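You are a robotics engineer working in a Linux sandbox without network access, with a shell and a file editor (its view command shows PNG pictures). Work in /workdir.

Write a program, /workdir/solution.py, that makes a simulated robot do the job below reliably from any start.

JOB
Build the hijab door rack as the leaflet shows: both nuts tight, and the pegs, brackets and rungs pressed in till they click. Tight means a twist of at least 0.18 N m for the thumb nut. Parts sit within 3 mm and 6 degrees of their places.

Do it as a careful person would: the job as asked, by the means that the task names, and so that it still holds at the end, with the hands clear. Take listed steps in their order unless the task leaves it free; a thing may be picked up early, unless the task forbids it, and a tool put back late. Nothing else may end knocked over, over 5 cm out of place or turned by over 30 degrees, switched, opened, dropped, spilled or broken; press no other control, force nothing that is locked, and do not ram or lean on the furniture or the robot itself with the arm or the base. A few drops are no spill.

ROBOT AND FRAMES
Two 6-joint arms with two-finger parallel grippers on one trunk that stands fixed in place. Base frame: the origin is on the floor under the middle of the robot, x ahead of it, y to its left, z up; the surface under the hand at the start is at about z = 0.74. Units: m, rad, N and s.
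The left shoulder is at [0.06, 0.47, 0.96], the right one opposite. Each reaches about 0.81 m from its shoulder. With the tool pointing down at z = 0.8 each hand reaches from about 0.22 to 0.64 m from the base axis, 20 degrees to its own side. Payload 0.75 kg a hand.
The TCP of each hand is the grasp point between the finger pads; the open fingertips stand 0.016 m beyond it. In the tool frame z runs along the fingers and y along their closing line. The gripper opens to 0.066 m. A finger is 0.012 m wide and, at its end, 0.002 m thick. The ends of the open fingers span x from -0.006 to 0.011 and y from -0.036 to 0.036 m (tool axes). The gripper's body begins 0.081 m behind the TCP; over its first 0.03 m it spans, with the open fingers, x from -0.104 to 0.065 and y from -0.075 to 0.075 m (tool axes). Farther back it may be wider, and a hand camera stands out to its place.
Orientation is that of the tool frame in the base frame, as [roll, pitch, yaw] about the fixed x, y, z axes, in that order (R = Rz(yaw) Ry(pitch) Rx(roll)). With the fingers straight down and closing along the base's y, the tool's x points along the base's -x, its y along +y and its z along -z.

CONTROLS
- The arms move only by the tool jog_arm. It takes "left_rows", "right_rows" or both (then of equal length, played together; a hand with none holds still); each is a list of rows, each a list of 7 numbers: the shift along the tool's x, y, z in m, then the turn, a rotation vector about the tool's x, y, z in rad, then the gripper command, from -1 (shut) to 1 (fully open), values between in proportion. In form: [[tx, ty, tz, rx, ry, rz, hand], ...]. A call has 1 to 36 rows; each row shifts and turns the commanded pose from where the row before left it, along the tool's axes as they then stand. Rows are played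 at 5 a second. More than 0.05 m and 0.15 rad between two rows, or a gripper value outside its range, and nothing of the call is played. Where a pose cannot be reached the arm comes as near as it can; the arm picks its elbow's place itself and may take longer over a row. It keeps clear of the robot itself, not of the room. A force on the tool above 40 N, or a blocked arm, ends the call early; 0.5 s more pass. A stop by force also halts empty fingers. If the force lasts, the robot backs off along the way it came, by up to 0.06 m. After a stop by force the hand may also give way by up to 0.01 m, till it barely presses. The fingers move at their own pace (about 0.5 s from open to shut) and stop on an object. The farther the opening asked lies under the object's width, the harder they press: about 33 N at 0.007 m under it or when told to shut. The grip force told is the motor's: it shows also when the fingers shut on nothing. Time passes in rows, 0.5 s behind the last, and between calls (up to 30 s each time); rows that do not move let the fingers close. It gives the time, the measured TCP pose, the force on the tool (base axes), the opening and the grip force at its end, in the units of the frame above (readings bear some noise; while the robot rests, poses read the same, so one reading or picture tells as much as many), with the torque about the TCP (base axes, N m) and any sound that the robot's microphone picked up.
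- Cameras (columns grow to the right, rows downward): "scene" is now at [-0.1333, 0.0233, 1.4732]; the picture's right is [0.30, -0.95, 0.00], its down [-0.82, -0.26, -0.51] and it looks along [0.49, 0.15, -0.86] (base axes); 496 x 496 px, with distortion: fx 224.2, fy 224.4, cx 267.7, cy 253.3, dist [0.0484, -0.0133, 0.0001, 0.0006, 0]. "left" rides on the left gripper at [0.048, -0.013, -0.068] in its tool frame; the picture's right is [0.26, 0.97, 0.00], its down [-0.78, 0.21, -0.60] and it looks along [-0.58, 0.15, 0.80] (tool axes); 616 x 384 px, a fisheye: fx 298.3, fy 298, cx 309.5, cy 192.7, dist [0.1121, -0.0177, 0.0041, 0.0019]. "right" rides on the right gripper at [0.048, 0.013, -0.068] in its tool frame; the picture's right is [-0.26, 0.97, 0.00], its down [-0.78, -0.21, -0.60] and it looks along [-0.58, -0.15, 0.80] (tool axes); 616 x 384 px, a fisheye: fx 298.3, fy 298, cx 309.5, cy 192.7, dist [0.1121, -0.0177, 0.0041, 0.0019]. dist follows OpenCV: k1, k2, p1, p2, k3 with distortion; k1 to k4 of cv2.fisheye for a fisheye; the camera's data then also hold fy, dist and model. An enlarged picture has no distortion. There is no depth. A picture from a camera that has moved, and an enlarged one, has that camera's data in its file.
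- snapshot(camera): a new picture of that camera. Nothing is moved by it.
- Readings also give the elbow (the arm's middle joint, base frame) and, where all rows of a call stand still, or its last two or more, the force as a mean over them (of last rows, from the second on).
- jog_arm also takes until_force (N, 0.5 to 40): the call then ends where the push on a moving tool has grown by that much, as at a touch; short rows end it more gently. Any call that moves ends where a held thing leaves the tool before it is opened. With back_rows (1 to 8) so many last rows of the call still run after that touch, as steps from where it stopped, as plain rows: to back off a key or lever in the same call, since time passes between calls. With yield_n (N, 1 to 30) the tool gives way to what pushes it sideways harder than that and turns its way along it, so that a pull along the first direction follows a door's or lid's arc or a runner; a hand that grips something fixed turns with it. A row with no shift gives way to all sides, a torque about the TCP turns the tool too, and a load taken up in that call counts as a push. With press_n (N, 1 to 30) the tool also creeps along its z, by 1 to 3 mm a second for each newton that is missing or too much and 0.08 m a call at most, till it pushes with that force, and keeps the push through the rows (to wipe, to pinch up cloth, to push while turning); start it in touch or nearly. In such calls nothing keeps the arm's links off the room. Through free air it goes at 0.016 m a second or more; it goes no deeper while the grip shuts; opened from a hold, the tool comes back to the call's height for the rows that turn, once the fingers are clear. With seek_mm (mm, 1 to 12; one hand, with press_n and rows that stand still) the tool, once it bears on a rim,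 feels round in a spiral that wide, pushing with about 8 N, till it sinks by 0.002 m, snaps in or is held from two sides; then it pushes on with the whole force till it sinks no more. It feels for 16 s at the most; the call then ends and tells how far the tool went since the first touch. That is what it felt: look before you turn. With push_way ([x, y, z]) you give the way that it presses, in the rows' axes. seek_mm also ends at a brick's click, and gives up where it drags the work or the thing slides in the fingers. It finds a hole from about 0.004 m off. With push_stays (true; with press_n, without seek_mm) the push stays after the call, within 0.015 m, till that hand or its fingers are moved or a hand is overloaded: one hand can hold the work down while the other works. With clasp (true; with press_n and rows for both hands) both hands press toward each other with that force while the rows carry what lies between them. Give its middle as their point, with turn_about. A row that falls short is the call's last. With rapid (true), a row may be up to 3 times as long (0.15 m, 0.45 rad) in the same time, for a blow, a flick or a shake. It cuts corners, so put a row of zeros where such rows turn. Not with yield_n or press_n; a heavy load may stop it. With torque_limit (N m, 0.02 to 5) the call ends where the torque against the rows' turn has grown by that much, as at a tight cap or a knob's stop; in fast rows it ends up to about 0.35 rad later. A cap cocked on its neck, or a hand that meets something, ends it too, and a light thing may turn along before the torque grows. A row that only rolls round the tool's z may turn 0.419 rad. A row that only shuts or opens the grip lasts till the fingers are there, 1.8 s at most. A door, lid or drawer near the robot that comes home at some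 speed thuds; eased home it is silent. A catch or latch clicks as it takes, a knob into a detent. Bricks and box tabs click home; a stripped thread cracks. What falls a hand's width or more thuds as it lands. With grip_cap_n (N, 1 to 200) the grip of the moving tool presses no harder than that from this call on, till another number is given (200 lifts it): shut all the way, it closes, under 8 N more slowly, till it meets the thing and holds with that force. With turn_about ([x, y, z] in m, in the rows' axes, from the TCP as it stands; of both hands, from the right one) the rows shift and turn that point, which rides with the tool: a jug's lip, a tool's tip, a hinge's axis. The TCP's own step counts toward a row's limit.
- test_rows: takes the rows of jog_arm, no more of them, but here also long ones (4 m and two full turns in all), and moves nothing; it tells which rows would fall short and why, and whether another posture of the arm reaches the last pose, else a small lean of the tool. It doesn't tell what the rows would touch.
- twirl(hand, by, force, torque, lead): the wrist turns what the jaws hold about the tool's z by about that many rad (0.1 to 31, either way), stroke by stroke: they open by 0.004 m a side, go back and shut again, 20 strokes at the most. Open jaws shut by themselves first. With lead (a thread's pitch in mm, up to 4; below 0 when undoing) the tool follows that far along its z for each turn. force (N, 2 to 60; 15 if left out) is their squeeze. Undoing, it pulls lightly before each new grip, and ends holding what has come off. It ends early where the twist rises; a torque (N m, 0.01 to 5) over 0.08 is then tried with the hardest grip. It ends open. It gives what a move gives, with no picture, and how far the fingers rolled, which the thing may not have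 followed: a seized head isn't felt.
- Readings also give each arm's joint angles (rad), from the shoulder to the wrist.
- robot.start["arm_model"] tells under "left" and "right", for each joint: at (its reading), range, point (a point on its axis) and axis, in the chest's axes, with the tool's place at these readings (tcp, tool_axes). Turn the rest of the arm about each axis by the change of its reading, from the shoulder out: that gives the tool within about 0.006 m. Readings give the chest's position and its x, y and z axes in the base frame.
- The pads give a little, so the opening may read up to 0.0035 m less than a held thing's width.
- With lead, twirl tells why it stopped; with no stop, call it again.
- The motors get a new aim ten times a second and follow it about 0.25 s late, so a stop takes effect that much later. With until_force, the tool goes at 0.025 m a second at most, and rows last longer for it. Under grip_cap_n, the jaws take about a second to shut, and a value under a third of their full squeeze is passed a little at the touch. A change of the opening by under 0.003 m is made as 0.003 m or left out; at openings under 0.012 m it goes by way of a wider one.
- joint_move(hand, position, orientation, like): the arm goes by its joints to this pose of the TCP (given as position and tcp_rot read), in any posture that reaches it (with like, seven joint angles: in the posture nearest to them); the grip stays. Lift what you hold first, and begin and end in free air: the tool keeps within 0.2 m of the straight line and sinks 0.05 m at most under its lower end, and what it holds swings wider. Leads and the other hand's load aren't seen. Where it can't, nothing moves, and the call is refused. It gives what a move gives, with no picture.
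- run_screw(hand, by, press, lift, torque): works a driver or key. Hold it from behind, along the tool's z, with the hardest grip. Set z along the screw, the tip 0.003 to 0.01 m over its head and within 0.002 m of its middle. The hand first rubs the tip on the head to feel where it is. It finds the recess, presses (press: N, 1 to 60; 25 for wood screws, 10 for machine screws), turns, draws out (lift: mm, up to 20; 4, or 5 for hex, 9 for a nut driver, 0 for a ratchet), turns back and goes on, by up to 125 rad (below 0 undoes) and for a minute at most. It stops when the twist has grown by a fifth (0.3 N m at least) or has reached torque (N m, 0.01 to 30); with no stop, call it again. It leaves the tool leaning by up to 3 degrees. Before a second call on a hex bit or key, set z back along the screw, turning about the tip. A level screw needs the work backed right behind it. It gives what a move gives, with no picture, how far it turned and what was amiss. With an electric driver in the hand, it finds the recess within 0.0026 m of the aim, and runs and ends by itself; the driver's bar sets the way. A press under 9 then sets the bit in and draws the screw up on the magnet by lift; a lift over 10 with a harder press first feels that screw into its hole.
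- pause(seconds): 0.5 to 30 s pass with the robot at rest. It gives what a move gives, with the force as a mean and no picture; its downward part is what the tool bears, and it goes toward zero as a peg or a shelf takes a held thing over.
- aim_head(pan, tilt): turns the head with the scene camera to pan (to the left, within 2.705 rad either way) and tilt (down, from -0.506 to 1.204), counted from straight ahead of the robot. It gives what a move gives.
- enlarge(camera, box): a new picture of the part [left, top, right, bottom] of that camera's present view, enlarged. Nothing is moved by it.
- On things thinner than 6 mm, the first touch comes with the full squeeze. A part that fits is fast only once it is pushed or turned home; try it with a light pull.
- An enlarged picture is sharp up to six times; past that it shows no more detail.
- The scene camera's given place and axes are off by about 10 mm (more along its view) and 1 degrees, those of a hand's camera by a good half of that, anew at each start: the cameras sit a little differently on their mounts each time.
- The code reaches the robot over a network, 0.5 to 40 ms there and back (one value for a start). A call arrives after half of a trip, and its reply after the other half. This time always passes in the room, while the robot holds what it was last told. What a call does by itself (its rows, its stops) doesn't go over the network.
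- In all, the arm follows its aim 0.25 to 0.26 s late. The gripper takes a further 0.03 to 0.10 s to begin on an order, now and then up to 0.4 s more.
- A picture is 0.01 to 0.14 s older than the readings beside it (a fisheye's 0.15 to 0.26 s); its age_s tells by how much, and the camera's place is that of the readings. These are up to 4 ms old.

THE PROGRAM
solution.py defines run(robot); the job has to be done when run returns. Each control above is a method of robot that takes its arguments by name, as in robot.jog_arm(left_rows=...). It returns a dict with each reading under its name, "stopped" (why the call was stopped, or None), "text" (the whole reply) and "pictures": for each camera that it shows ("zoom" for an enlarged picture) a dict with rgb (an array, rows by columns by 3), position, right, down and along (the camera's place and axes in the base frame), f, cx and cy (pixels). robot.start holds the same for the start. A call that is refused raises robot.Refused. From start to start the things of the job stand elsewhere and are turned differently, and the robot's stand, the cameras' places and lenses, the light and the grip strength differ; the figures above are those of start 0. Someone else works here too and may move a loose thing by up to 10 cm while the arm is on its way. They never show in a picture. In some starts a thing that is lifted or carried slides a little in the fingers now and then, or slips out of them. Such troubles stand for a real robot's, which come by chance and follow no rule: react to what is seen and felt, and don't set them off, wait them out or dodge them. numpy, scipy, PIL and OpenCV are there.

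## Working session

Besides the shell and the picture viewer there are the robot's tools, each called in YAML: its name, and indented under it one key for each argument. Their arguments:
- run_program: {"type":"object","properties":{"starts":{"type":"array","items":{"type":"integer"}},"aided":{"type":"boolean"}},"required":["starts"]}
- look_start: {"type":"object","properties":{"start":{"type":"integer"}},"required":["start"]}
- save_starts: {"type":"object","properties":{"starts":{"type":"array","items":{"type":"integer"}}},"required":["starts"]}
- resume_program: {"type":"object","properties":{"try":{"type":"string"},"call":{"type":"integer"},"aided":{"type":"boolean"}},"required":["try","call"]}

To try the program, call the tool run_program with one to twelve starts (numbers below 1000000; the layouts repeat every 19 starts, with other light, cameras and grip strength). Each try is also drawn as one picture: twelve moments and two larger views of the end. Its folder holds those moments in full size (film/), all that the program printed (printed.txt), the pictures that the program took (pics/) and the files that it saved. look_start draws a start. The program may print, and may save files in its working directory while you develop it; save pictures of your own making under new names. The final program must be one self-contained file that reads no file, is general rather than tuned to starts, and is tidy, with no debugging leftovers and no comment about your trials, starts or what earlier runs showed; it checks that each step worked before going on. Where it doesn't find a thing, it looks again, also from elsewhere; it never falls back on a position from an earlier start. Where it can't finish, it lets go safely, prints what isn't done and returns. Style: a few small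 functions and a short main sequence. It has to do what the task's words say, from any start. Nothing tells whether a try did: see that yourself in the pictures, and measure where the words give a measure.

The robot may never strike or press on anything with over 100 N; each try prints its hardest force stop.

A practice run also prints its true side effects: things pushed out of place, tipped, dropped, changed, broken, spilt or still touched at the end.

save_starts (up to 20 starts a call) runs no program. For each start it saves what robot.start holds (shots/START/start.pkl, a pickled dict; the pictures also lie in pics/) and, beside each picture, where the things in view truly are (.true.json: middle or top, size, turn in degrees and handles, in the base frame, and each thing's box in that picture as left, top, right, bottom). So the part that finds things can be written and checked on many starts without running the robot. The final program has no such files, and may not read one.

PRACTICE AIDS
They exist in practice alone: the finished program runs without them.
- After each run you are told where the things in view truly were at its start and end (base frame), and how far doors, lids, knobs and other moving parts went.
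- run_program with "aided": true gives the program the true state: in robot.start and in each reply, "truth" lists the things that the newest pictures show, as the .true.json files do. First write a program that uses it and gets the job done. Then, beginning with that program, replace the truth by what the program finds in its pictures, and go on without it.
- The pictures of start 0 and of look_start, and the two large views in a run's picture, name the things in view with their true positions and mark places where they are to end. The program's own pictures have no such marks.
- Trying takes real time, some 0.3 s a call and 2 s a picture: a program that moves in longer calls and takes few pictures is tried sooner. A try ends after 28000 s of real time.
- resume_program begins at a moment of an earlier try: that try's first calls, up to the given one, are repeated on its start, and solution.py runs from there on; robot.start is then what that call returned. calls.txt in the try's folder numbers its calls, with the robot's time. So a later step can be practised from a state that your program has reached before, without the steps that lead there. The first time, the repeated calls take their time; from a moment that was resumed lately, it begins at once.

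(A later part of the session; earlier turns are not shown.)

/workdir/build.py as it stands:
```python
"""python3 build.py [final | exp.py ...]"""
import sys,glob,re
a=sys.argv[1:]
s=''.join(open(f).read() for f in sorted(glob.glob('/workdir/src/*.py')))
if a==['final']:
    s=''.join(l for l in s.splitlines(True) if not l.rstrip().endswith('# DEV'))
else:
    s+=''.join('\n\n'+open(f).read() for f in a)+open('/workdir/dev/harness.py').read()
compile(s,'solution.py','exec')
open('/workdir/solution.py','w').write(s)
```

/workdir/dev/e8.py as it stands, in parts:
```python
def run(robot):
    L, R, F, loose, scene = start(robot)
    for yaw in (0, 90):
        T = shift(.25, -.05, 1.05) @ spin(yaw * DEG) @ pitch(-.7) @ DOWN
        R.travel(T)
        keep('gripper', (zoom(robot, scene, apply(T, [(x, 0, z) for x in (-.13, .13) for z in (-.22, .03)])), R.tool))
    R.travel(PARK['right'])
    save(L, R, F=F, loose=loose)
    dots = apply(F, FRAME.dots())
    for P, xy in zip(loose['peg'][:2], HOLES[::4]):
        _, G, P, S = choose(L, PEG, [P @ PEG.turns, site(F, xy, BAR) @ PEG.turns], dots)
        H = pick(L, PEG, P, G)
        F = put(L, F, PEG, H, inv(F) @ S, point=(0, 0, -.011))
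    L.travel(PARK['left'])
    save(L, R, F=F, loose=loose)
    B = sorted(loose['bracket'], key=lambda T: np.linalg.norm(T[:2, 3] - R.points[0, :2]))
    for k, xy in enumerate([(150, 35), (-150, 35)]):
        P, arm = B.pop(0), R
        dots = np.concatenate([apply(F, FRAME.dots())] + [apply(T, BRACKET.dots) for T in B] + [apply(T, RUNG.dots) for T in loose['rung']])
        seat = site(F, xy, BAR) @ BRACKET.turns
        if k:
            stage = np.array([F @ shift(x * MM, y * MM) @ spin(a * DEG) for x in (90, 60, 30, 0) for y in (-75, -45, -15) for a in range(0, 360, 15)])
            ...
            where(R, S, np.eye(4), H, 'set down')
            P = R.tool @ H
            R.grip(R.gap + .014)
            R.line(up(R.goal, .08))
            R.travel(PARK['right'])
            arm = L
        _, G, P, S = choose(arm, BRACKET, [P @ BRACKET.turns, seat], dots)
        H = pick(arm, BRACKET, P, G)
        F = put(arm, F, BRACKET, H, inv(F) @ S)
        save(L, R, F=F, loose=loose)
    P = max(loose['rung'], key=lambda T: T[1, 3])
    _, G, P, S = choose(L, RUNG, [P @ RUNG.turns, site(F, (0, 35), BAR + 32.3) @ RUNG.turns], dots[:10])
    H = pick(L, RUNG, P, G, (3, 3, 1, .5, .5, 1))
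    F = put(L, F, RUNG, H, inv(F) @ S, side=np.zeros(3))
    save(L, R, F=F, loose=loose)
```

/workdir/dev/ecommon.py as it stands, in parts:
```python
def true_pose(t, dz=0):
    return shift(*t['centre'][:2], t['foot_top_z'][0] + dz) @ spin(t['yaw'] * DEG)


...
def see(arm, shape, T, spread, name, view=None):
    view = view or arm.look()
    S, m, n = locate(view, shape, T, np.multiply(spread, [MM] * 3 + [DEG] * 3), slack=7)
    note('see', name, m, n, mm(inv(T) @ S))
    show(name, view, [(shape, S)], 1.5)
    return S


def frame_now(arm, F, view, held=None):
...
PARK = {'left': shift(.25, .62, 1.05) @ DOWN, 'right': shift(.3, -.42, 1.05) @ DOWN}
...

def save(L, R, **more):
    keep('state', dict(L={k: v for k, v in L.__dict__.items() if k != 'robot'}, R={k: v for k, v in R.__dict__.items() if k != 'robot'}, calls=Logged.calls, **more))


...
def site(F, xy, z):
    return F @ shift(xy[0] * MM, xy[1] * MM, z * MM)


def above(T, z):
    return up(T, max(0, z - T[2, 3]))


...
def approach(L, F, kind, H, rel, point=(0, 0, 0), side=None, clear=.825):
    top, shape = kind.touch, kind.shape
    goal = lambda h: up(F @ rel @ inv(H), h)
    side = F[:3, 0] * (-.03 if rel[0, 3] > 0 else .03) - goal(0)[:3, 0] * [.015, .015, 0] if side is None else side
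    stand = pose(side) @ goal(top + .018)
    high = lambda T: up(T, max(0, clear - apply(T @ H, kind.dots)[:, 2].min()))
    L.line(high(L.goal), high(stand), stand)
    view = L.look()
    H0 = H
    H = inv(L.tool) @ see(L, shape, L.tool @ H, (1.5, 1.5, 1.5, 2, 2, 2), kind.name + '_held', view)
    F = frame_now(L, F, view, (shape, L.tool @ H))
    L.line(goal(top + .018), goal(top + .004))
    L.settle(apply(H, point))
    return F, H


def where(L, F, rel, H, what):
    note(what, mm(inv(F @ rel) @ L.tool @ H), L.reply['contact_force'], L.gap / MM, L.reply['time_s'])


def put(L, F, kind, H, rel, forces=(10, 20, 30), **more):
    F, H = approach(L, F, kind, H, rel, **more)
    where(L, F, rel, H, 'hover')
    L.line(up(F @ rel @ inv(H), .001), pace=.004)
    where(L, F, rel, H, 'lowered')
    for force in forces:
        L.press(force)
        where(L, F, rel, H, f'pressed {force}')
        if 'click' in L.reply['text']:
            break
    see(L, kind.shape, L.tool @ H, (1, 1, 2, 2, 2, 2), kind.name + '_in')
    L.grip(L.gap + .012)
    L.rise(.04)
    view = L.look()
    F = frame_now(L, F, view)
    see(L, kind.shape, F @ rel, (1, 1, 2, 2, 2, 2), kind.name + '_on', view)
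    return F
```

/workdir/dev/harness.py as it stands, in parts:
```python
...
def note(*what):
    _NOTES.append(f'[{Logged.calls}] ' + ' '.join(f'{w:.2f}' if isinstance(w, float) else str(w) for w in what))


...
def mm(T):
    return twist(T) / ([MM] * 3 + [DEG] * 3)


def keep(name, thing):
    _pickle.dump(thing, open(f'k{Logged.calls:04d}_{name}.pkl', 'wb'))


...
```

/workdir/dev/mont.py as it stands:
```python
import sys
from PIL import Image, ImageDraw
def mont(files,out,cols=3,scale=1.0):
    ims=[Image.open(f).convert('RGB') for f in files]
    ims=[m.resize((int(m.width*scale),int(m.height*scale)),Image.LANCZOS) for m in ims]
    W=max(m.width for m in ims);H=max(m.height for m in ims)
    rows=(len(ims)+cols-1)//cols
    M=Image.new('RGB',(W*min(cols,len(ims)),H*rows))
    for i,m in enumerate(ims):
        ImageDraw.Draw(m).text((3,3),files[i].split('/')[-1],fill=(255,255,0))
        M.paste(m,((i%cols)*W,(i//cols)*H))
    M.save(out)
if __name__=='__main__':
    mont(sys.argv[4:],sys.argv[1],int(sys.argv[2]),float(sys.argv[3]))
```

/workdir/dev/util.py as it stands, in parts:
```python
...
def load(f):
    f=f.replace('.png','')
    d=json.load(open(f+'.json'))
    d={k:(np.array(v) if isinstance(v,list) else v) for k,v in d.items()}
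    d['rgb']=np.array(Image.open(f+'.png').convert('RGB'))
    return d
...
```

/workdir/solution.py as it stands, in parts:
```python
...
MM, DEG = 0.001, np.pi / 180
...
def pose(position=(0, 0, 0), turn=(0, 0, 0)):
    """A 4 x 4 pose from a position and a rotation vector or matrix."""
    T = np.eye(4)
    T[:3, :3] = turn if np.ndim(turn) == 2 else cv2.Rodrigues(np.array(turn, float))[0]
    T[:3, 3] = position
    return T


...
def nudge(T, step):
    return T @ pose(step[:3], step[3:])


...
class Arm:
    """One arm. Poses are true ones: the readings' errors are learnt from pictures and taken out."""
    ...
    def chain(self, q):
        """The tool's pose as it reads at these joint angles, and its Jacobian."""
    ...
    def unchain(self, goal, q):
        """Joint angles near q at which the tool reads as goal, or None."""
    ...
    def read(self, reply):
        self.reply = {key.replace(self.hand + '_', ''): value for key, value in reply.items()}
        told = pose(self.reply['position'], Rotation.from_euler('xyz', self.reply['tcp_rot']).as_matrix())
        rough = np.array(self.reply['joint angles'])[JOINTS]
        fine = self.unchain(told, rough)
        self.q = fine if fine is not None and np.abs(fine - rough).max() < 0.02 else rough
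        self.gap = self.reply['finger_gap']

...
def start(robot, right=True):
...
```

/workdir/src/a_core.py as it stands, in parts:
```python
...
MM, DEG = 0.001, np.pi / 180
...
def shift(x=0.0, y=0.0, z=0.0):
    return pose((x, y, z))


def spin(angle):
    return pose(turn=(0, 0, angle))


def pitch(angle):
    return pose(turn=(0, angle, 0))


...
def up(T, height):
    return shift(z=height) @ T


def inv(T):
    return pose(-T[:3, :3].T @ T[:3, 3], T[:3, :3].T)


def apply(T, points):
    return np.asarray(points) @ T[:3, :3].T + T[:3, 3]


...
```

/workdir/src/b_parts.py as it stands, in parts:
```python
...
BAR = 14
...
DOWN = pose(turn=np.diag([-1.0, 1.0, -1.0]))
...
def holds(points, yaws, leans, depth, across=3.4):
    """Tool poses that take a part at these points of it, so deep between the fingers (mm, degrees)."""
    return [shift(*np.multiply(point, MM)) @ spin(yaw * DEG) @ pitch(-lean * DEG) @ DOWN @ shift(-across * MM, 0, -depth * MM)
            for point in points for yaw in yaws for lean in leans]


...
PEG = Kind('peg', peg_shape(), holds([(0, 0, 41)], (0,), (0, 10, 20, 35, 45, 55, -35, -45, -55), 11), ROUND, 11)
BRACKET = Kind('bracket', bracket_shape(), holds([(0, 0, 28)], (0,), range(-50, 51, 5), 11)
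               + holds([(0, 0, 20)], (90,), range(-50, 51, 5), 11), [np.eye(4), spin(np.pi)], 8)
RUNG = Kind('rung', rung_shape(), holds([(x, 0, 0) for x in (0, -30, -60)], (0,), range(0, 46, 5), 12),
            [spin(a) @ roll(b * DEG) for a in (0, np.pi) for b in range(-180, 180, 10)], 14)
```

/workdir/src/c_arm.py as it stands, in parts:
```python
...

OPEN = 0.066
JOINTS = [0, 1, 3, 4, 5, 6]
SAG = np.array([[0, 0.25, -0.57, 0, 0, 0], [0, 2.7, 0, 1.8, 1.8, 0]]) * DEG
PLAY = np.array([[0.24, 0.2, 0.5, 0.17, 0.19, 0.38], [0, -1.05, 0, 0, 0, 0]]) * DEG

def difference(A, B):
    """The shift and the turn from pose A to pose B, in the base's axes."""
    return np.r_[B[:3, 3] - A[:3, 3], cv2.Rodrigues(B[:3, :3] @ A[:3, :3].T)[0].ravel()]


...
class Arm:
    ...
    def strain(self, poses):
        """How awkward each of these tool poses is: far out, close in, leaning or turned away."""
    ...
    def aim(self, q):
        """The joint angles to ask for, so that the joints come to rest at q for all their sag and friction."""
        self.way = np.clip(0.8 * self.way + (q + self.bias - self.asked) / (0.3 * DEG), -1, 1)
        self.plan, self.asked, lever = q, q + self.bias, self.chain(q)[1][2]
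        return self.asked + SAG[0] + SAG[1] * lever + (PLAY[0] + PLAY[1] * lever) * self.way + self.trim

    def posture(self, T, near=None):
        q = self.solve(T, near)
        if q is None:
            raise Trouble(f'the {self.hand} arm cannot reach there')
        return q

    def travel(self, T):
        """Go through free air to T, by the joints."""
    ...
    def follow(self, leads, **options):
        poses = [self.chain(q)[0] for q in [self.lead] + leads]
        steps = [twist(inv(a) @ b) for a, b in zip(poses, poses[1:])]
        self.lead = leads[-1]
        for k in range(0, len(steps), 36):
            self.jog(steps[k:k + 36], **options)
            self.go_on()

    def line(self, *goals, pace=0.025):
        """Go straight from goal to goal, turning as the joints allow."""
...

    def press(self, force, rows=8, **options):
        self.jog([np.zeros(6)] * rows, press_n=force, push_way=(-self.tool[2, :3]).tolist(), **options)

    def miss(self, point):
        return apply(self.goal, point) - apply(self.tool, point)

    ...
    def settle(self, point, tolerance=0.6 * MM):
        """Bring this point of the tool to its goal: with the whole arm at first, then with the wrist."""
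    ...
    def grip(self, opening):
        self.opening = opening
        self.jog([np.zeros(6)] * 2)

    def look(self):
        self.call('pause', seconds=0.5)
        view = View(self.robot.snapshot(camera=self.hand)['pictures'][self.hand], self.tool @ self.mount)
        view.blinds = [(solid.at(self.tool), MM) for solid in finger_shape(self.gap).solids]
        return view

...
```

```bash
cd /workdir
cat > dev/k1.py <<'E'
import sys,pickle
exec(open('/workdir/solution.py').read().split('_run = run')[0])
class Rb: pass
for run,s in (('020',1),('020',13)):
    r=Rb(); r.start=pickle.load(open(f'/workdir/shots/{s}/start.pkl','rb'))
    log=pickle.load(open(f'/workdir/runs/{run}_start{s}/log.pkl','rb'))
    for h in ('left','right'):
        A=Arm(r,h); cmd=None; D=[]
        for n,name,args,rep in log:
            if name=='joint_move' and args['hand']==h: cmd=pose(args['position'],Rotation.from_euler('xyz',args['orientation']).as_matrix())
            elif name=='jog_arm' and h+'_rows' in args:
                if 'press_n' in args or rep['stopped']: cmd=None
                elif cmd is not None:
                    for row in args[h+'_rows']: cmd=nudge(cmd,np.array(row[:6]))
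            else: continue
            if cmd is None: continue
            A.read(rep); lead=A.unchain(cmd,A.q); J=A.chain(A.q)[1]
            w=np.r_[rep[h+'_contact_force'],rep[h+'_ft_torque']]
            D.append(np.r_[lead-A.q,J.T@w,J[2]])
        D=np.array(D)
        for j in range(6):
            X=np.c_[D[:,j],D[:,12+j],np.ones(len(D))]; c=np.linalg.lstsq(X,D[:,6+j],rcond=None)[0]
            print(s,h,j,'k',c.round(2),'res',(D[:,6+j]-X@c).std().round(2),'tau sd',D[:,6+j].std().round(2), 'd sd',(D[:,j].std()/DEG).round(2))
E
python3 dev/k1.py; python3 dev/mont.py /tmp/m.jpg 2 0.7 runs/020_start1/v0092_peg_on.jpg runs/020_start1/v0079_frame.jpg runs/020_start1/v0129_bracket.jpg runs/020_start13/v0097_frame.jpg
```

```text
1 left 0 k [-33.7    0.     0.03] res 0.25 tau sd 0.29 d sd 0.25
1 left 1 k [-56.55   1.45  -0.4 ] res 0.7 tau sd 0.9 d sd 0.57
1 left 2 k [-122.44    4.9     0.32] res 0.67 tau sd 1.06 d sd 0.4
1 left 3 k [ 1.83 -0.58  0.02] res 0.13 tau sd 0.13 d sd 0.18
1 left 4 k [-20.8    5.56  -0.12] res 0.56 tau sd 0.57 d sd 0.21
1 left 5 k [  -5.32 -432.06   -0.  ] res 0.03 tau sd 0.05 d sd 0.34
1 right 0 k [-31.8    0.     0.07] res 0.29 tau sd 0.31 d sd 0.18
1 right 1 k [-6.05 -0.88 -0.53] res 0.58 tau sd 0.6 d sd 0.58
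1 right 2 k [-149.09    1.68   -0.86] res 0.84 tau sd 1.37 d sd 0.42
1 right 3 k [-16.28   0.55   0.05] res 0.14 tau sd 0.15 d sd 0.33
1 right 4 k [-81.14  -5.38  -0.07] res 0.96 tau sd 1.07 d sd 0.26
1 right 5 k [   -2.37 -3329.12    -0.01] res 0.03 tau sd 0.04 d sd 0.35
13 left 0 k [-51.96   0.    -0.03] res 0.27 tau sd 0.34 d sd 0.23
13 left 1 k [-72.9    2.25  -0.49] res 0.92 tau sd 1.23 d sd 0.65
13 left 2 k [-125.05    6.35    0.65] res 0.68 tau sd 1.08 d sd 0.41
13 left 3 k [-3.81  0.14  0.02] res 0.12 tau sd 0.12 d sd 0.23
13 left 4 k [-36.58   5.1   -0.1 ] res 0.65 tau sd 0.67 d sd 0.28
13 left 5 k [  -5.76 2058.05    0.01] res 0.04 tau sd 0.05 d sd 0.35
13 right 0 k [-30.96   0.    -0.12] res 0.29 tau sd 0.31 d sd 0.2
13 right 1 k [-16.03   0.21  -0.32] res 0.66 tau sd 0.67 d sd 0.55
13 right 2 k [-158.09    5.57    0.29] res 0.73 tau sd 1.18 d sd 0.35
13 right 3 k [-7.35  0.14  0.02] res 0.12 tau sd 0.13 d sd 0.36
13 right 4 k [-103.88   -1.19   -0.18] res 0.8 tau sd 0.9 d sd 0.22
13 right 5 k [ -4.   985.11  -0.02] res 0.04 tau sd 0.05 d sd 0.45
```

View /tmp/m.jpg

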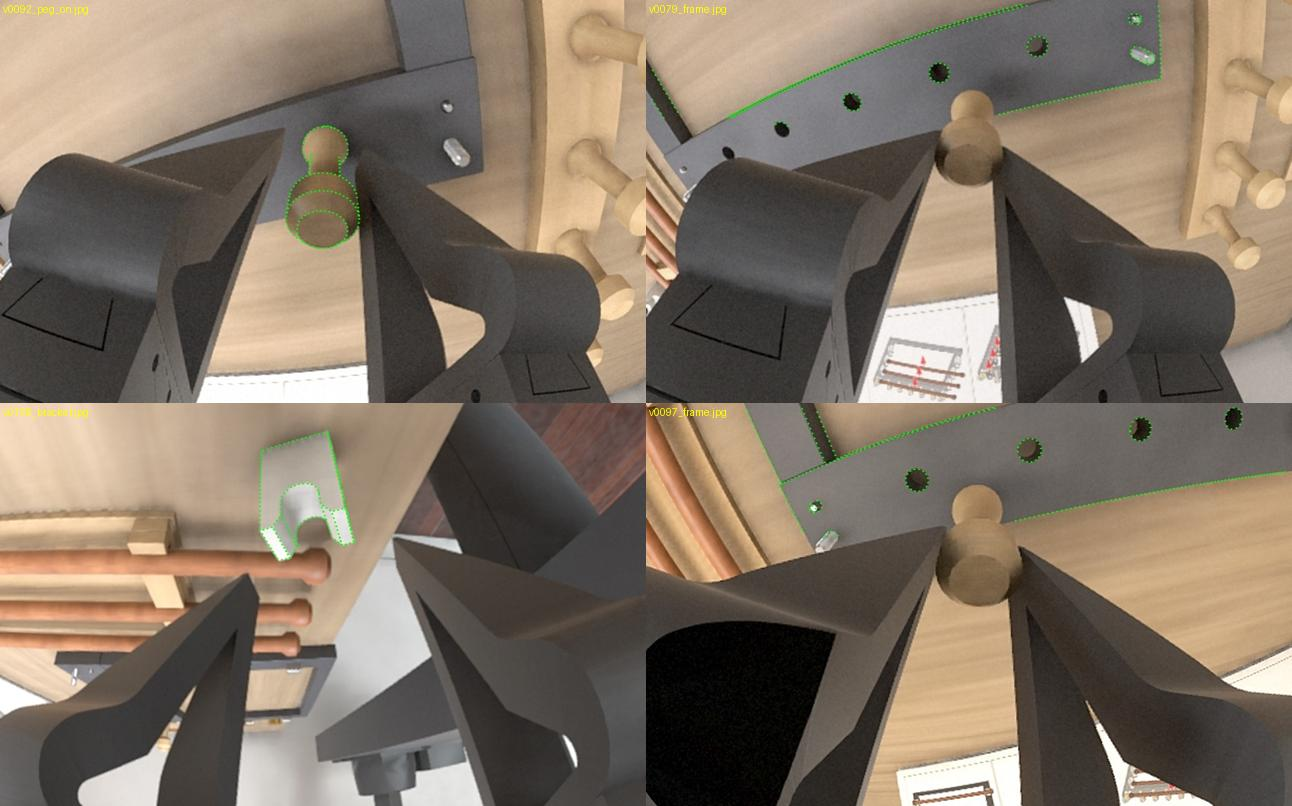

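```bash
cd /workdir && cat > dev/e9.py <<'E'
def run(robot):
    L, R = Arm(robot, 'left'), Arm(robot, 'right')
    F = true_pose([t for t in robot.truth if t['name'] == 'rack frame'][0])
    rng = np.random.default_rng(1)
    K = np.array([300, 470, 470, 60, 100, 40.])
    data = []
    for a, o, sites in ((L, R, [(-90, -80, 0, 0), (70, -30, 0, 0), (0, 20, -60, 25), (60, -60, 20, 25)]), (R, L, [(90, -80, 60, 35), (80, -70, 100, 35)])):
        o.travel(PARK[o.hand])
        for x, y, yaw, lean in sites:
            T = shift(*apply(F, (x * MM, y * MM, 0))) @ spin(yaw * DEG) @ pitch(-lean * DEG) @ DOWN @ shift(-.0034, 0, -.016)
            a.travel(up(T, .12))
            a.opening = 0
            a.line(up(T, .04))
            for k in range(25):
                a.line(up(a.goal, -.003))
                if a.reply['contact_force'][2] > 7 and k > 3:
                    break
            base = a.lead.copy()
            Tt, J = a.chain(a.q)
            for f in (0, 6, 12, 18, 24, 24, 24, 12):
                w = np.r_[0, 0, -f] + rng.normal(size=3) * [f / 8, f / 8, 0]
                a.follow([base + J.T @ np.r_[w, np.cross(Tt[:3, :3] @ [.0034, 0, .016], w)] / K] * 2)
                data.append((a.hand, a.lead, a.q, np.r_[a.reply['contact_force'], a.reply['ft_torque']], a.chain(a.q)[1]))
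                note(f, w, a.reply['contact_force'], difference(Tt, a.chain(a.q)[0]) / ([MM] * 3 + [DEG] * 3), (a.lead - a.q) / DEG)
            a.line(up(a.goal, .1))
    keep('data', data)
E
python3 build.py dev/ecommon.py dev/e9.py
```

```text
(no output)
```

run_program:
  starts: [1]
  aided: true

```text
start 1: the program ran to its end; ended at 115 s after 126 calls; force stops 0; side effects: none; picture: runs/021_start1/film.png
truly, at the start (base frame, m): rack frame middle [0.461, 0.211, 0.755], turned -89.0 degrees; hanging plate middle [0.466, 0.555, 0.755], turned -93.0 degrees; hanging plate middle [0.564, 0.549, 0.755], turned -93.0 degrees; rung bracket middle [0.307, -0.131, 0.761], turned -65.0 degrees; rung bracket middle [0.453, -0.204, 0.761], turned -71.0 degrees; rung bracket middle [0.513, -0.188, 0.761], turned -54.0 degrees; rung bracket middle [0.457, -0.157, 0.761], turned -98.0 degrees; rung bracket middle [0.59, -0.182, 0.761], turned -78.0 degrees; rung bracket middle [0.576, -0.132, 0.761], turned -87.0 degrees; rung middle [0.462, 0.008, 0.759], turned -1.0 degrees; rung middle [0.461, -0.04, 0.759], turned -1.0 degrees; rung middle [0.46, -0.088, 0.759], turned -1.0 degrees; scarf peg middle [0.397, 0.435, 0.773], turned 91.0 degrees; scarf peg middle [0.451, 0.436, 0.773], turned 91.0 degrees; scarf peg middle [0.505, 0.436, 0.773], turned 91.0 degrees; scarf peg middle [0.559, 0.437, 0.773], turned 91.0 degrees
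truly, at the end (base frame, m): rack frame middle [0.461, 0.211, 0.755], turned -89.0 degrees; hanging plate middle [0.466, 0.555, 0.755], turned -93.0 degrees; hanging plate middle [0.564, 0.549, 0.755], turned -93.0 degrees; rung bracket middle [0.307, -0.131, 0.761], turned -65.0 degrees; rung bracket middle [0.453, -0.204, 0.761], turned -71.0 degrees; rung bracket middle [0.513, -0.188, 0.761], turned -54.0 degrees; rung bracket middle [0.457, -0.157, 0.761], turned -98.0 degrees; rung bracket middle [0.59, -0.182, 0.761], turned -78.0 degrees; rung bracket middle [0.576, -0.132, 0.761], turned -87.0 degrees; rung middle [0.462, 0.008, 0.759], turned -1.0 degrees; rung middle [0.461, -0.04, 0.759], turned -1.0 degrees; rung middle [0.46, -0.088, 0.759], turned -1.0 degrees; scarf peg middle [0.397, 0.435, 0.773], turned 91.0 degrees; scarf peg middle [0.451, 0.436, 0.773], turned 91.0 degrees; scarf peg middle [0.505, 0.436, 0.773], turned 91.0 degrees; scarf peg middle [0.559, 0.437, 0.773], turned 91.0 degrees
m', **{self.hand + '_rows': rows}, **options)
    ~~~~~~~~~^^^^^^^^^^^^^^^^^^^^^^^^^^^^^^^^^^^^^^^^^^^^^^^^^^^^^
  File "solution.py", line 510, in call
    self.read(getattr(self.robot, control)(**options))
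              ~~~~~~~~~~~~~~~~~~~~~~~~~~~~^^^^^^^^^^^
  File "solution.py", line 905, in call
    reply = getattr(self.robot, name)(**args)
           ~~~~~~~~~~~~^^
Refused: row 1 steps farther than a row can; nothing moved
```

```bash
cd /workdir && grep -v "  File\|~~\|^    " runs/021_start1/notes.txt | cut -c1-190 | head -44; cat > dev/k2.py <<'E'
import sys,pickle,re
exec(open('/workdir/solution.py').read().split('_run = run')[0])
class Rb: pass
r=Rb(); r.start=pickle.load(open(f'/workdir/shots/1/start.pkl','rb'))
log=pickle.load(open(f'/workdir/runs/021_start1/log.pkl','rb'))
for h in ('left','right'):
    A=Arm(r,h); cmd=None; D=[]
    for n,name,args,rep in log:
        if name=='joint_move' and args['hand']==h: cmd=pose(args['position'],Rotation.from_euler('xyz',args['orientation']).as_matrix()); continue
        elif name=='jog_arm' and h+'_rows' in args:
            for row in args[h+'_rows']: cmd=nudge(cmd,np.array(row[:6]))
            if len(args[h+'_rows'])!=2: continue
        else: continue
        A.read(rep); lead=A.unchain(cmd,A.q); J=A.chain(A.q)[1]
        w=np.r_[rep[h+'_contact_force'],rep[h+'_ft_torque']]
        D.append(np.r_[lead-A.q,J.T@w,J[2]])
    D=np.array(D)
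    for j in range(6):
        X=np.c_[D[:,j],D[:,12+j],np.ones(len(D))]; c=np.linalg.lstsq(X,D[:,6+j],rcond=None)[0]
        print(h,j,len(D),'k',c.round(2),'res',(D[:,6+j]-X@c).std().round(2),'tau sd',D[:,6+j].std().round(2), 'd sd',(D[:,j].std()/DEG).round(2))
E
python3 dev/k2.py
```

```text
[18] 0 [0. 0. 0.] [-2.9, 2.4, 9.3] [ 0.1  0.  -0.1  0.   0.   0. ] [-0.02  0.02 -0.28 -0.09 -0.85 -0.04]
[19] 6 [-0.98  0.68 -6.  ] [-2.8, 0.0, 16.3] [ 0.1   0.1  -0.1   0.   -0.11 -0.  ] [-0.04  0.37 -0.18 -0.02 -0.57 -0.13]
[20] 12 [ -0.81   0.87 -12.  ] [-4.9, 0.9, 16.9] [ 0.1   0.1  -0.1   0.   -0.11 -0.  ] [-0.06  0.63 -0.06 -0.06 -0.59 -0.13]
[21] 18 [  0.66   0.06 -18.  ] [-3.4, 1.5, 21.0] [ 0.2   0.1  -0.1   0.   -0.11 -0.  ] [-0.05  0.84 -0.   -0.06 -0.82 -0.12]
[22] 24 [ -2.21  -0.49 -24.  ] [-1.2, 1.6, 25.1] [ 0.2   0.1  -0.1  -0.11 -0.17  0.  ] [ 0.12  1.21  0.16  0.03 -0.41  0.03]
[23] 24 [  1.8    0.12 -24.  ] [-7.2, 3.2, 24.6] [ 0.2   0.1  -0.1   0.12 -0.29 -0.  ] [-0.19  1.12 -0.02  0.17 -0.82 -0.47]
[24] 24 [ -2.35  -0.77 -24.  ] [-3.3, 3.3, 21.0] [ 0.1   0.1  -0.1   0.   -0.17 -0.  ] [ 0.08  1.19  0.18  0.24 -0.47 -0.17]
[25] 12 [ -0.41   1.94 -12.  ] [-2.1, 0.6, 16.5] [ 0.1   0.1  -0.1   0.   -0.17 -0.  ] [-0.15  0.65 -0.09 -0.16 -0.5  -0.19]
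[43] 0 [0. 0. 0.] [-5.2, 5.2, 8.5] [0.1 0.  0.  0.  0.  0. ] [-0.11 -0.05 -0.54  0.05 -0.7  -0.16]
[44] 6 [-0.32  0.16 -6.  ] [-5.2, 4.2, 12.2] [0.1 0.  0.  0.  0.  0. ] [-0.1   0.32 -0.35  0.06 -0.67 -0.16]
[45] 12 [  3.18  -1.67 -12.  ] [-10.3, 7.7, 18.0] [ 0.2  -0.1  -0.1   0.   -0.   -0.11] [-0.19  0.55 -0.31 -0.11 -1.17 -0.04]
[46] 18 [  4.6    1.46 -18.  ] [-9.6, 6.3, 20.9] [ 0.2  -0.1  -0.1   0.11 -0.   -0.11] [-0.54  0.9   0.   -0.57 -1.18 -0.15]
[47] 24 [ -1.54  -4.94 -24.  ] [-4.0, 5.1, 23.5] [ 0.2  -0.1  -0.    0.   -0.   -0.11] [ 0.34  1.32  0.11  0.82 -1.03 -0.03]
[48] 24 [  0.33  -3.68 -24.  ] [-6.2, 6.9, 24.2] [ 0.2  -0.1  -0.1  -0.11  0.    0.  ] [ 0.16  1.34 -0.01  0.34 -0.97 -0.05]
[49] 24 [ -0.22  -2.83 -24.  ] [-4.7, 6.7, 24.3] [ 0.2  -0.1  -0.1  -0.11  0.17  0.01] [ 0.18  1.29  0.19  0.16 -1.06  0.06]
[50] 12 [  0.14   0.05 -12.  ] [-5.5, 5.0, 15.6] [ 0.1  -0.   -0.1  -0.11  0.17  0.01] [-0.04  0.63 -0.13 -0.23 -0.81  0.05]
[68] 0 [0. 0. 0.] [-7.5, 3.2, 9.4] [ 0.1  -0.1   0.   -0.    0.    0.17] [ 0.03  0.04 -0.72  0.81 -0.37 -0.77]
[69] 6 [-0.61  0.55 -6.  ] [-4.0, 3.3, 12.2] [ 0.4  -0.3  -0.   -0.3  -0.05 -0.11] [ 0.16  0.36 -0.47 -0.43 -0.28  0.52]
[70] 12 [  1.32  -1.61 -12.  ] [-6.6, 5.2, 16.5] [ 0.5  -0.3  -0.1  -0.3  -0.05  0.01] [ 0.23  0.63 -0.41 -0.41 -0.29  0.37]
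[71] 18 [ -0.05  -2.81 -18.  ] [-6.7, 5.1, 18.5] [ 0.5  -0.3  -0.   -0.45 -0.02 -0.1 ] [ 0.47  1.01 -0.18 -0.95 -0.09  0.93]
[72] 24 [  0.16   0.82 -24.  ] [-4.8, 1.6, 17.7] [ 0.4  -0.3   0.   -0.2  -0.11 -0.34] [ 0.09  1.42  0.13 -0.82 -0.05  0.6 ]
[73] 24 [ -3.32   0.6  -24.  ] [-2.5, 2.7, 19.1] [ 0.4  -0.3  -0.   -0.1  -0.06 -0.34] [ 0.25  1.49  0.36 -0.45  0.29  0.23]
[74] 24 [  0.71   2.28 -24.  ] [-6.0, 3.1, 21.8] [ 0.5  -0.3  -0.1  -0.07 -0.1  -0.32] [-0.1   1.4   0.21 -0.52 -0.15  0.17]
[75] 12 [  0.38   1.84 -12.  ] [-6.0, 2.8, 17.0] [ 0.4  -0.3  -0.1   0.05 -0.09 -0.12] [-0.13  0.71 -0.19  0.33 -0.26 -0.49]
[92] 0 [0. 0. 0.] [-8.6, 7.4, 12.9] [ 0.    0.    0.    0.04 -0.11  0.06] [-0.11 -0.02 -0.56 -0.55 -0.94  0.53]
[93] 6 [ 0.67 -0.26 -6.  ] [-8.1, 6.7, 16.4] [ 0.2  -0.1   0.   -0.08 -0.39  0.3 ] [-0.2   0.29 -0.49  0.1  -0.98 -0.17]
[94] 12 [ -0.17  -0.67 -12.  ] [-6.6, 5.7, 20.0] [ 0.1  -0.1   0.   -0.08 -0.39  0.3 ] [-0.14  0.64 -0.33  0.55 -1.07 -0.19]
[95] 18 [  0.44  -3.67 -18.  ] [-8.8, 9.8, 24.6] [ 0.2  -0.    0.   -0.26 -0.22  0.59] [ 0.13  0.92 -0.24  0.49 -1.5  -0.07]
[96] 24 [  2.65   2.04 -24.  ] [-7.8, 7.5, 25.8] [ 0.2  -0.   -0.1  -0.17 -0.13  0.42] [-0.36  1.32  0.13  0.33 -0.94  0.21]
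[97] 24 [ -0.     1.34 -24.  ] [-7.7, 7.2, 25.3] [ 0.2  -0.    0.   -0.17 -0.13  0.42] [-0.15  1.36  0.18  0.67 -0.98  0.22]
[98] 24 [  2.63   0.77 -24.  ] [-7.3, 7.5, 24.5] [ 0.2  -0.    0.   -0.17 -0.13  0.42] [-0.27  1.31  0.08  0.35 -1.11  0.23]
[99] 12 [ -0.39   1.58 -12.  ] [-6.4, 7.2, 17.9] [ 0.2  -0.    0.   -0.17 -0.13  0.42] [-0.14  0.7  -0.13  0.05 -0.82  0.22]
[118] 0 [0. 0. 0.] [-6.6, -7.8, 7.3] [0.1 0.1 0.  0.  0.  0. ] [-0.14 -0.1  -0.66 -0.16 -0.55  0.19]
[119] 6 [ 0.25 -0.49 -6.  ] [-5.4, -8.2, 10.8] [ 0.    0.2   0.   -0.05  0.03 -0.29] [-0.27  0.37 -0.26  0.28 -0.22 -0.52]
[120] 12 [ -0.19   1.   -12.  ] [-2.2, -4.3, 12.6] [ 0.    0.3  -0.1  -0.05  0.03 -0.29] [-0.13  0.8   0.03  0.4   0.07 -0.52]
[121] 18 [  0.86  -1.97 -18.  ] [-2.5, -2.1, 16.6] [ 0.    0.3  -0.1  -0.1   0.06 -0.11] [-0.4   1.33  0.46 -0.09  0.62 -0.11]
[122] 24 [  5.26  -0.33 -24.  ] [-4.5, -5.0, 18.8] [-0.1   0.3  -0.1  -0.1   0.06  0.  ] [-0.78  1.75  0.58 -0.53  0.72  0.13]
[123] 24 [  0.43  -0.57 -24.  ] [-2.4, -2.1, 18.8] [-0.1   0.5  -0.1  -0.15 -0.02 -0.3 ] [-0.35  1.77  0.77  0.54  0.89 -0.72]
[124] 24 [  0.1    0.04 -24.  ] [-2.6, -5.2, 19.5] [-0.1   0.4  -0.1  -0.1   0.06 -0.29] [-0.24  1.78  0.71  0.37  0.87 -0.53]
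[125] 12 [  0.7   -1.55 -12.  ] [-3.8, -6.9, 16.0] [ 0.    0.4  -0.1  -0.17 -0.07 -0.11] [-0.4   0.81  0.21  0.25  0.13 -0.33]
[125] REFUSED jog_arm row 1 steps farther than a row can; nothing moved
[125] Traceback (most recent call last):
Refused: row 1 steps farther than a row can; nothing moved

left 0 32 k [-74.59   0.    -0.05] res 0.31 tau sd 0.41 d sd 0.2
left 1 32 k [-245.5     6.33   -0.45] res 0.71 tau sd 2.17 d sd 0.47
left 2 32 k [-238.95    6.8    -0.09] res 0.64 tau sd 1.26 d sd 0.26
left 3 32 k [-19.93   4.03   0.02] res 0.17 tau sd 0.29 d sd 0.43
left 4 32 k [-112.01   -2.91    0.02] res 0.27 tau sd 0.77 d sd 0.4
left 5 32 k [  2.25 265.    -0.02] res 0.06 tau sd 0.06 d sd 0.33
right 0 8 k [-42.21  -0.     0.27] res 0.5 tau sd 0.52 d sd 0.19
right 1 8 k [-236.6  7848.33 5249.72] res 0.39 tau sd 3.2 d sd 0.66
right 2 8 k [-271.46 1180.33  448.13] res 0.27 tau sd 2.24 d sd 0.47
right 3 8 k [ -7.19 134.89   0.53] res 0.05 tau sd 0.1 d sd 0.34
right 4 8 k [ -90.93 -630.03  -73.41] res 0.15 tau sd 0.88 d sd 0.5
right 5 8 k [    5.92 60080.3      0.24] res 0.03 tau sd 0.05 d sd 0.31
```

```bash
cd /workdir
cat > dev/e10.py <<'E'
def run(robot):
    a = Arm(robot, 'left')
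    T = shift(.46, .2, .9) @ DOWN
    for mode in ('plain', 'roll', 'zeros', 'roll5'):
        for j in (4, 3):
            a.travel(up(T, .02)); a.line(T)
            q0, base = a.q.copy(), a.lead.copy()
            e = np.eye(6)
            out = []
            for k in list(range(1, 9)) + list(range(7, 0, -1)):
                lead = base + e[j] * k * .12 * DEG
                a.follow({'plain': [lead], 'roll': [lead + e[5] * 1.5 * DEG, lead], 'roll5': [lead + e[5] * 5 * DEG, lead], 'zeros': [lead] * 4}[mode])
                out.append((a.q - q0) / DEG)
            note(mode, j, '\n', np.array(out).T)
E
python3 build.py dev/ecommon.py dev/e10.py
```

```text
(no output)
```

run_program:
  starts: [1]

```text
start 1: the program ran to its end; ended at 133 s after 136 calls; force stops 0; side effects: none; picture: runs/022_start1/film.png
truly, at the start (base frame, m): rack frame middle [0.461, 0.211, 0.755], turned -89.0 degrees; hanging plate middle [0.466, 0.555, 0.755], turned -93.0 degrees; hanging plate middle [0.564, 0.549, 0.755], turned -93.0 degrees; rung bracket middle [0.307, -0.131, 0.761], turned -65.0 degrees; rung bracket middle [0.453, -0.204, 0.761], turned -71.0 degrees; rung bracket middle [0.513, -0.188, 0.761], turned -54.0 degrees; rung bracket middle [0.457, -0.157, 0.761], turned -98.0 degrees; rung bracket middle [0.59, -0.182, 0.761], turned -78.0 degrees; rung bracket middle [0.576, -0.132, 0.761], turned -87.0 degrees; rung middle [0.462, 0.008, 0.759], turned -1.0 degrees; rung middle [0.461, -0.04, 0.759], turned -1.0 degrees; rung middle [0.46, -0.088, 0.759], turned -1.0 degrees; scarf peg middle [0.397, 0.435, 0.773], turned 91.0 degrees; scarf peg middle [0.451, 0.436, 0.773], turned 91.0 degrees; scarf peg middle [0.505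, 0.436, 0.773], turned 91.0 degrees; scarf peg middle [0.559, 0.437, 0.773], turned 91.0 degrees
truly, at the end (base frame, m): rack frame middle [0.461, 0.211, 0.755], turned -89.0 degrees; hanging plate middle [0.466, 0.555, 0.755], turned -93.0 degrees; hanging plate middle [0.564, 0.549, 0.755], turned -93.0 degrees; rung bracket middle [0.307, -0.131, 0.761], turned -65.0 degrees; rung bracket middle [0.453, -0.204, 0.761], turned -71.0 degrees; rung bracket middle [0.513, -0.188, 0.761], turned -54.0 degrees; rung bracket middle [0.457, -0.157, 0.761], turned -98.0 degrees; rung bracket middle [0.59, -0.182, 0.761], turned -78.0 degrees; rung bracket middle [0.576, -0.132, 0.761], turned -87.0 degrees; rung middle [0.462, 0.008, 0.759], turned -1.0 degrees; rung middle [0.461, -0.04, 0.759], turned -1.0 degrees; rung middle [0.46, -0.088, 0.759], turned -1.0 degrees; scarf peg middle [0.397, 0.435, 0.773], turned 91.0 degrees; scarf peg middle [0.451, 0.436, 0.773], turned 91.0 degrees; scarf peg middle [0.505, 0.436, 0.773], turned 91.0 degrees; scarf peg middle [0.559, 0.437, 0.773], turned 91.0 degrees
```

```bash
cd /workdir && cat runs/022_start1/notes.txt
```

```text
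[17] plain 4 
 [[-0.02 -0.01 -0.02 -0.02 -0.02 -0.02 -0.02 -0.02 -0.02 -0.02 -0.01  0.02  0.02  0.02  0.02]
 [ 0.14  0.13  0.57  0.57  0.57  0.57  0.7   0.67  0.7   0.7   0.68  0.73  0.73  0.73  0.74]
 [-0.03  0.01  0.01  0.02  0.02  0.02 -0.02  0.03 -0.02 -0.02  0.05 -0.03 -0.03 -0.03 -0.1 ]
 [ 0.02  0.02  0.    0.    0.    0.   -0.01 -0.01 -0.01 -0.01  0.07 -0.03 -0.03 -0.03  0.1 ]
 [ 0.02 -0.02  0.67  0.65  0.65  0.65  1.26  1.24  1.26  1.26  0.82  0.92  0.92  0.92  0.54]
 [-0.02 -0.02 -0.02 -0.02 -0.02 -0.02 -0.03 -0.03 -0.03 -0.03 -0.03  0.02  0.02  0.02 -0.01]]
[34] plain 3 
 [[-0.01 -0.01 -0.01 -0.03  0.    0.01 -0.02 -0.04 -0.04 -0.04 -0.03 -0.02 -0.02 -0.06 -0.06]
 [ 0.02  0.03  0.07  0.08  0.11  0.1   0.13  0.22  0.17  0.18  0.16  0.17  0.17  0.2   0.2 ]
 [ 0.2   0.21  0.37  0.45  0.44  0.48  0.98  0.91  0.98  0.99  1.    0.98  0.98  0.93  0.93]
 [ 0.    0.    0.53  0.43  0.33  0.33  0.6   0.9   0.9   0.9   0.58  0.54  0.54  0.64  0.64]
 [-0.21 -0.24 -0.43 -0.46 -0.41 -0.44 -0.81 -0.6  -0.63 -0.64 -0.35 -0.39 -0.39 -0.44 -0.44]
 [-0.01 -0.01 -0.18 -0.23 -0.21 -0.21 -0.21 -0.21 -0.21 -0.21 -0.21 -0.19 -0.19 -0.26 -0.26]]
[51] roll 4 
 [[ 0.02  0.01  0.04  0.03  0.01  0.   -0.    0.03  0.03  0.03  0.03  0.05  0.03  0.   -0.01]
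 [ 0.03 -0.    0.08  0.17  0.26  0.38  0.4   0.4   0.43  0.47  0.45  0.43  0.41  0.47  0.46]
 [ 0.4   0.47  0.41  0.43  0.42  0.45  0.43  0.38  0.29  0.25  0.32  0.51  0.56  0.45  0.63]
 [-0.04 -0.01 -0.07 -0.04 -0.02 -0.12 -0.03 -0.1  -0.26 -0.33 -0.18 -0.05 -0.06 -0.02 -0.05]
 [-0.26 -0.25  0.04  0.68  0.73  0.84  0.79  1.24  1.05  0.96  0.31 -0.07  0.39 -0.01 -0.23]
 [ 0.33  0.31  0.59  0.39  0.48  0.5   0.18  0.52  0.68  0.82  0.38  0.36  0.51  0.19  0.41]]
[68] roll 3 
 [[-0.01  0.02 -0.03  0.01 -0.01  0.01 -0.04 -0.02  0.01 -0.01 -0.01 -0.   -0.01 -0.05 -0.03]
 [ 0.2   0.21  0.15  0.23  0.34  0.29  0.39  0.35  0.34  0.35  0.35  0.43  0.44  0.37  0.37]
 [-0.02  0.16  0.38  0.31  0.33  0.38  0.28  0.36  0.39  0.38  0.38  0.27  0.24  0.35  0.34]
 [-0.03  0.02  0.26  0.53  0.75  0.67  0.94  1.05  0.72  0.57  0.62  0.59  0.59  0.3   0.17]
 [-0.02 -0.25 -0.48 -0.11  0.16 -0.27 -0.09 -0.28 -0.37 -0.26 -0.29  0.03  0.04 -0.08 -0.27]
 [ 0.35  0.6   0.53  0.31  0.33  0.9   0.36  0.11  0.65  0.56  0.43  0.39  0.38  0.14  0.5 ]]
[85] zeros 4 
 [[-0.01 -0.    0.02  0.   -0.01 -0.02 -0.05 -0.01 -0.03 -0.06 -0.   -0.01 -0.05 -0.04 -0.03]
 [ 0.13  0.14  0.26  0.28  0.24  0.31  0.33  0.3   0.31  0.41  0.72  0.76  0.75  0.71  0.72]
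 [ 0.    0.08  0.18  0.19  0.3   0.22  0.22  0.34  0.34  0.28  0.04 -0.04 -0.05  0.07  0.06]
 [ 0.07  0.07  0.2   0.24  0.24  0.25  0.32  0.26  0.29  0.31  0.19  0.19  0.29  0.17  0.12]
 [-0.04 -0.13  0.05  0.07 -0.    0.13  0.21  0.44  0.47  0.56  0.84  0.89  0.84 -0.13 -0.1 ]
 [-0.03 -0.02  0.07  0.04  0.03  0.02 -0.04  0.02 -0.01 -0.04  0.04  0.04 -0.03  0.02  0.05]]
[102] zeros 3 
 [[-0.03 -0.03 -0.05 -0.05 -0.02 -0.03 -0.03 -0.03 -0.04 -0.05 -0.03 -0.03 -0.03 -0.04 -0.04]
 [ 0.09  0.14  0.51  0.53  0.5   0.51  0.64  0.67  0.68  0.69  0.85  0.85  0.85  0.85  0.75]
 [ 0.23  0.23  0.1   0.04  0.07  0.04 -0.19 -0.24 -0.26 -0.26 -0.54 -0.53 -0.53 -0.51 -0.31]
 [ 0.07  0.08  0.65  0.65  0.58  0.58  0.76  0.76  0.76  0.81  0.77  0.77  0.77  0.77  0.03]
 [-0.23 -0.14  0.23  0.26  0.17  0.18  0.52  0.54  0.55  0.5   0.58  0.57  0.57  0.55  0.23]
 [-0.05 -0.06 -0.2  -0.2  -0.15 -0.16 -0.16 -0.16 -0.16 -0.2  -0.21 -0.21 -0.21 -0.22  0.01]]
[119] roll5 4 
 [[ 0.02  0.   -0.    0.01  0.05  0.05  0.05  0.02  0.07  0.05  0.07  0.05  0.01  0.03  0.02]
 [ 0.09  0.17  0.14  0.38  0.38  0.43  0.48  0.45  0.55  0.54  0.49  0.53  0.53  0.59  0.56]
 [ 0.2   0.16  0.21  0.21  0.21  0.15  0.08  0.19  0.12  0.17  0.25  0.21  0.2   0.09  0.21]
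 [-0.05  0.02  0.02 -0.26 -0.17 -0.18 -0.06 -0.07 -0.23 -0.3  -0.27 -0.09 -0.16 -0.09 -0.13]
 [-0.27 -0.2  -0.22  0.28  0.7   0.72  0.79  1.01  1.15  0.81  0.82  0.36  0.08  0.21 -0.33]
 [ 0.61  0.51  0.34  0.49  0.5   0.39  0.23  0.55  0.52  0.64  0.37  0.71  0.46  0.68  0.58]]
[136] roll5 3 
 [[ 0.04  0.01  0.03  0.03  0.01  0.04  0.01  0.02  0.    0.03  0.04  0.01  0.02  0.03 -0.02]
 [ 0.49  0.5   0.51  0.55  0.57  0.6   0.59  0.56  0.66  0.55  0.58  0.6   0.71  0.66  0.6 ]
 [ 0.01  0.12  0.12  0.14  0.15  0.15  0.18  0.25  0.15  0.32  0.27  0.26  0.09  0.19  0.28]
 [ 0.15  0.31  0.37  0.57  0.79  0.59  0.89  1.01  0.98  0.48  0.54  0.32  0.12  0.05  0.16]
 [ 0.02  0.14  0.1  -0.09 -0.12 -0.03 -0.23 -0.01  0.16 -0.21 -0.09 -0.09 -0.11 -0.05 -0.01]
 [ 0.52  0.32  0.62  0.26 -0.01  0.27  0.31  0.34  0.22  0.41  0.16  0.32  0.51  0.43  0.23]]
```

```bash
cd /workdir && python3 - <<'E'
s=open('src/c_arm.py').read()
a=s.index('    def press(self'); b=s.index('    def miss(')
s=s[:a]+'''    def press(self):
        """Bear straight down on what the shut fingertips touch, harder and harder, till it snaps in."""
        for force in range(8, 45, 5):
            T, J = self.chain(self.q + self.offsets)
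            torques = J.T @ np.r_[0, 0, -force, np.cross(T[:3, :3] @ TIP, (0, 0, -force))]
            sunk = self.posture(up(self.goal, -self.miss(TIP)[2]), self.plan)
            self.follow([self.aim(sunk) + torques / STIFFNESS] * 2)
            note('press', force, self.reply['contact_force'], self.miss(TIP) / MM, apply(self.tool, TIP)[2] / MM)  # DEV
            if 'snap' in self.reply['text']:
                return True
            if np.linalg.norm(self.reply['contact_force']) > 34:
                break
        return False

'''+s[b:]
s=s.replace('''PLAY = np''','''STIFFNESS = np.array([100, 280, 280, 25, 110, 10])
PLAY = np''')
s=s.replace('''OPEN = 0.066
''','''OPEN = 0.066
TIP = np.array([3.4, 0, 15.8]) * MM
''')
open('src/c_arm.py','w').write(s)
s=open('dev/ecommon.py').read()
s=s.replace('''    side = F[:3, 0] * (-.03 if rel[0, 3] > 0 else .03) - goal(0)[:3, 0] * [.015, .015, 0] if side is None else side
    stand = pose(side) @ goal(top + .018)
''','''    stand = goal(top + .018)
    stand = stand @ shift(y=.025 * np.sign((F - stand)[:3, 3] @ stand[:3, 1]))
    ahead = pose(stand[:3, 0] * [-.015, -.015, 0]) @ stand
    stand = ahead if L.strain(ahead[None])[0] < L.strain(stand[None])[0] + 2 else stand
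''')
s=s.replace("goal(top + .004))","goal(top + .003))")
a=s.index('def put(')
s=s[:a]+'''def thumb(arm, T, z0=.012):
    """T: tool pose at first touch"""
    arm.line(up(T, .03))
    arm.grip(0)
    arm.line(up(T, .004))
    arm.settle(TIP, 1.2 * MM)
    arm.line(up(T, -.001), pace=.004)
    note('touch', arm.miss(TIP) / MM, arm.reply['contact_force'], apply(arm.tool, TIP)[2] / MM)
    ok = arm.press()
    arm.line(up(arm.goal, .04), pace=.015)
    return ok


def put(L, F, kind, H, rel, depth=.005, **more):
    F, H = approach(L, F, kind, H, rel, **more)
    where(L, F, rel, H, 'hover')
    for h in (1, -1, -3, -5, -7):
        L.line(up(F @ rel @ inv(H), kind.touch + h * MM), pace=.004)
        where(L, F, rel, H, f'lowered {h}')
    see(L, kind.shape, L.tool @ H, (1, 1, 2, 2, 2, 2), kind.name + '_in')
    L.grip(L.gap + .014)
    L.line(up(L.goal, .035))
    view = L.look()
    F = frame_now(L, F, view)
    S = see(L, kind.shape, up(F @ rel, .004), (1, 1, 2, 2, 2, 2), kind.name + '_on', view)
    note('lies', mm(inv(F @ rel) @ S))
    return F, S


def check(L, F, kind, rel):
    L.grip(.04)
    view = L.look()
    F = frame_now(L, F, view)
    S = see(L, kind.shape, F @ rel, (1, 1, 2, 2, 2, 2), kind.name + '_home', view)
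    return F
'''
open('dev/ecommon.py','w').write(s)
s=open('dev/e8.py').read()
a=s.index('    for yaw in (0, 90)'); b=s.index('    save(L, R')
s=s[:a]+s[b:]
s=s.replace('''        F = put(L, F, PEG, H, inv(F) @ S, point=(0, 0, -.011))
''','''        rel = inv(F) @ S
        if xy[0] > 0:
            F, H = approach(L, F, PEG, H, rel, point=(0, 0, -.011))
            for dx, dy in ((1.5, 0), (-1.5, 0), (0, 1.5), (0, -1.5), (-2.5, 0), (0, 2.5)):
                goal = lambda h: up(F @ rel @ shift(dx * MM, dy * MM) @ inv(H), h * MM)
                L.line(goal(22), goal(14))
                L.settle(apply(H, (0, 0, -.011)))
                where(L, F, rel, H, f'try {dx} {dy}')
                for k in range(4):
                    L.follow([L.unchain(up(L.chain(L.lead)[0], -.002), L.lead)])
                    where(L, F, rel, H, '   step')
                L.line(goal(25))
                F = frame_now(L, F, L.look(), (PEG.shape, L.tool @ H))
        F, S = put(L, F, PEG, H, rel, point=(0, 0, -.011))
        thumb(L, up(F @ rel, .005) @ holds([(0, 0, 50)], (0,), (0,), 15.8)[0])
        F = check(L, F, PEG, rel)
''')
s=s.replace('''        F = put(arm, F, BRACKET, H, inv(F) @ S)
''','''        rel = inv(F) @ S
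        F, S = put(arm, F, BRACKET, H, rel)
        T = np.array([up(F @ rel, .004) @ t @ h for t in BRACKET.turns for h in holds([(0, 0, 28)], (0,), range(0, 31, 5), 15.8)])
        thumb(arm, T[np.argmin(arm.strain(T))])
        F = check(arm, F, BRACKET, rel)
        arm.travel(above(arm.tool, .9))
        arm.travel(PARK[arm.hand])
''')
s=s.replace('''    F = put(L, F, RUNG, H, inv(F) @ S, side=np.zeros(3))
''','''    rel = inv(F) @ S
    F, S = put(L, F, RUNG, H, rel)
    for x in (-128, 128):
        thumb(L, site(F, (x, 35), BAR + 32.3 + 6 + 5) @ holds([(0, 0, 0)], (90,), (0,), 15.8)[0])
    F = check(L, F, RUNG, rel)
''')
open('dev/e8.py','w').write(s)
E
python3 build.py dev/ecommon.py dev/e8.py
```

```text
(no output)
```

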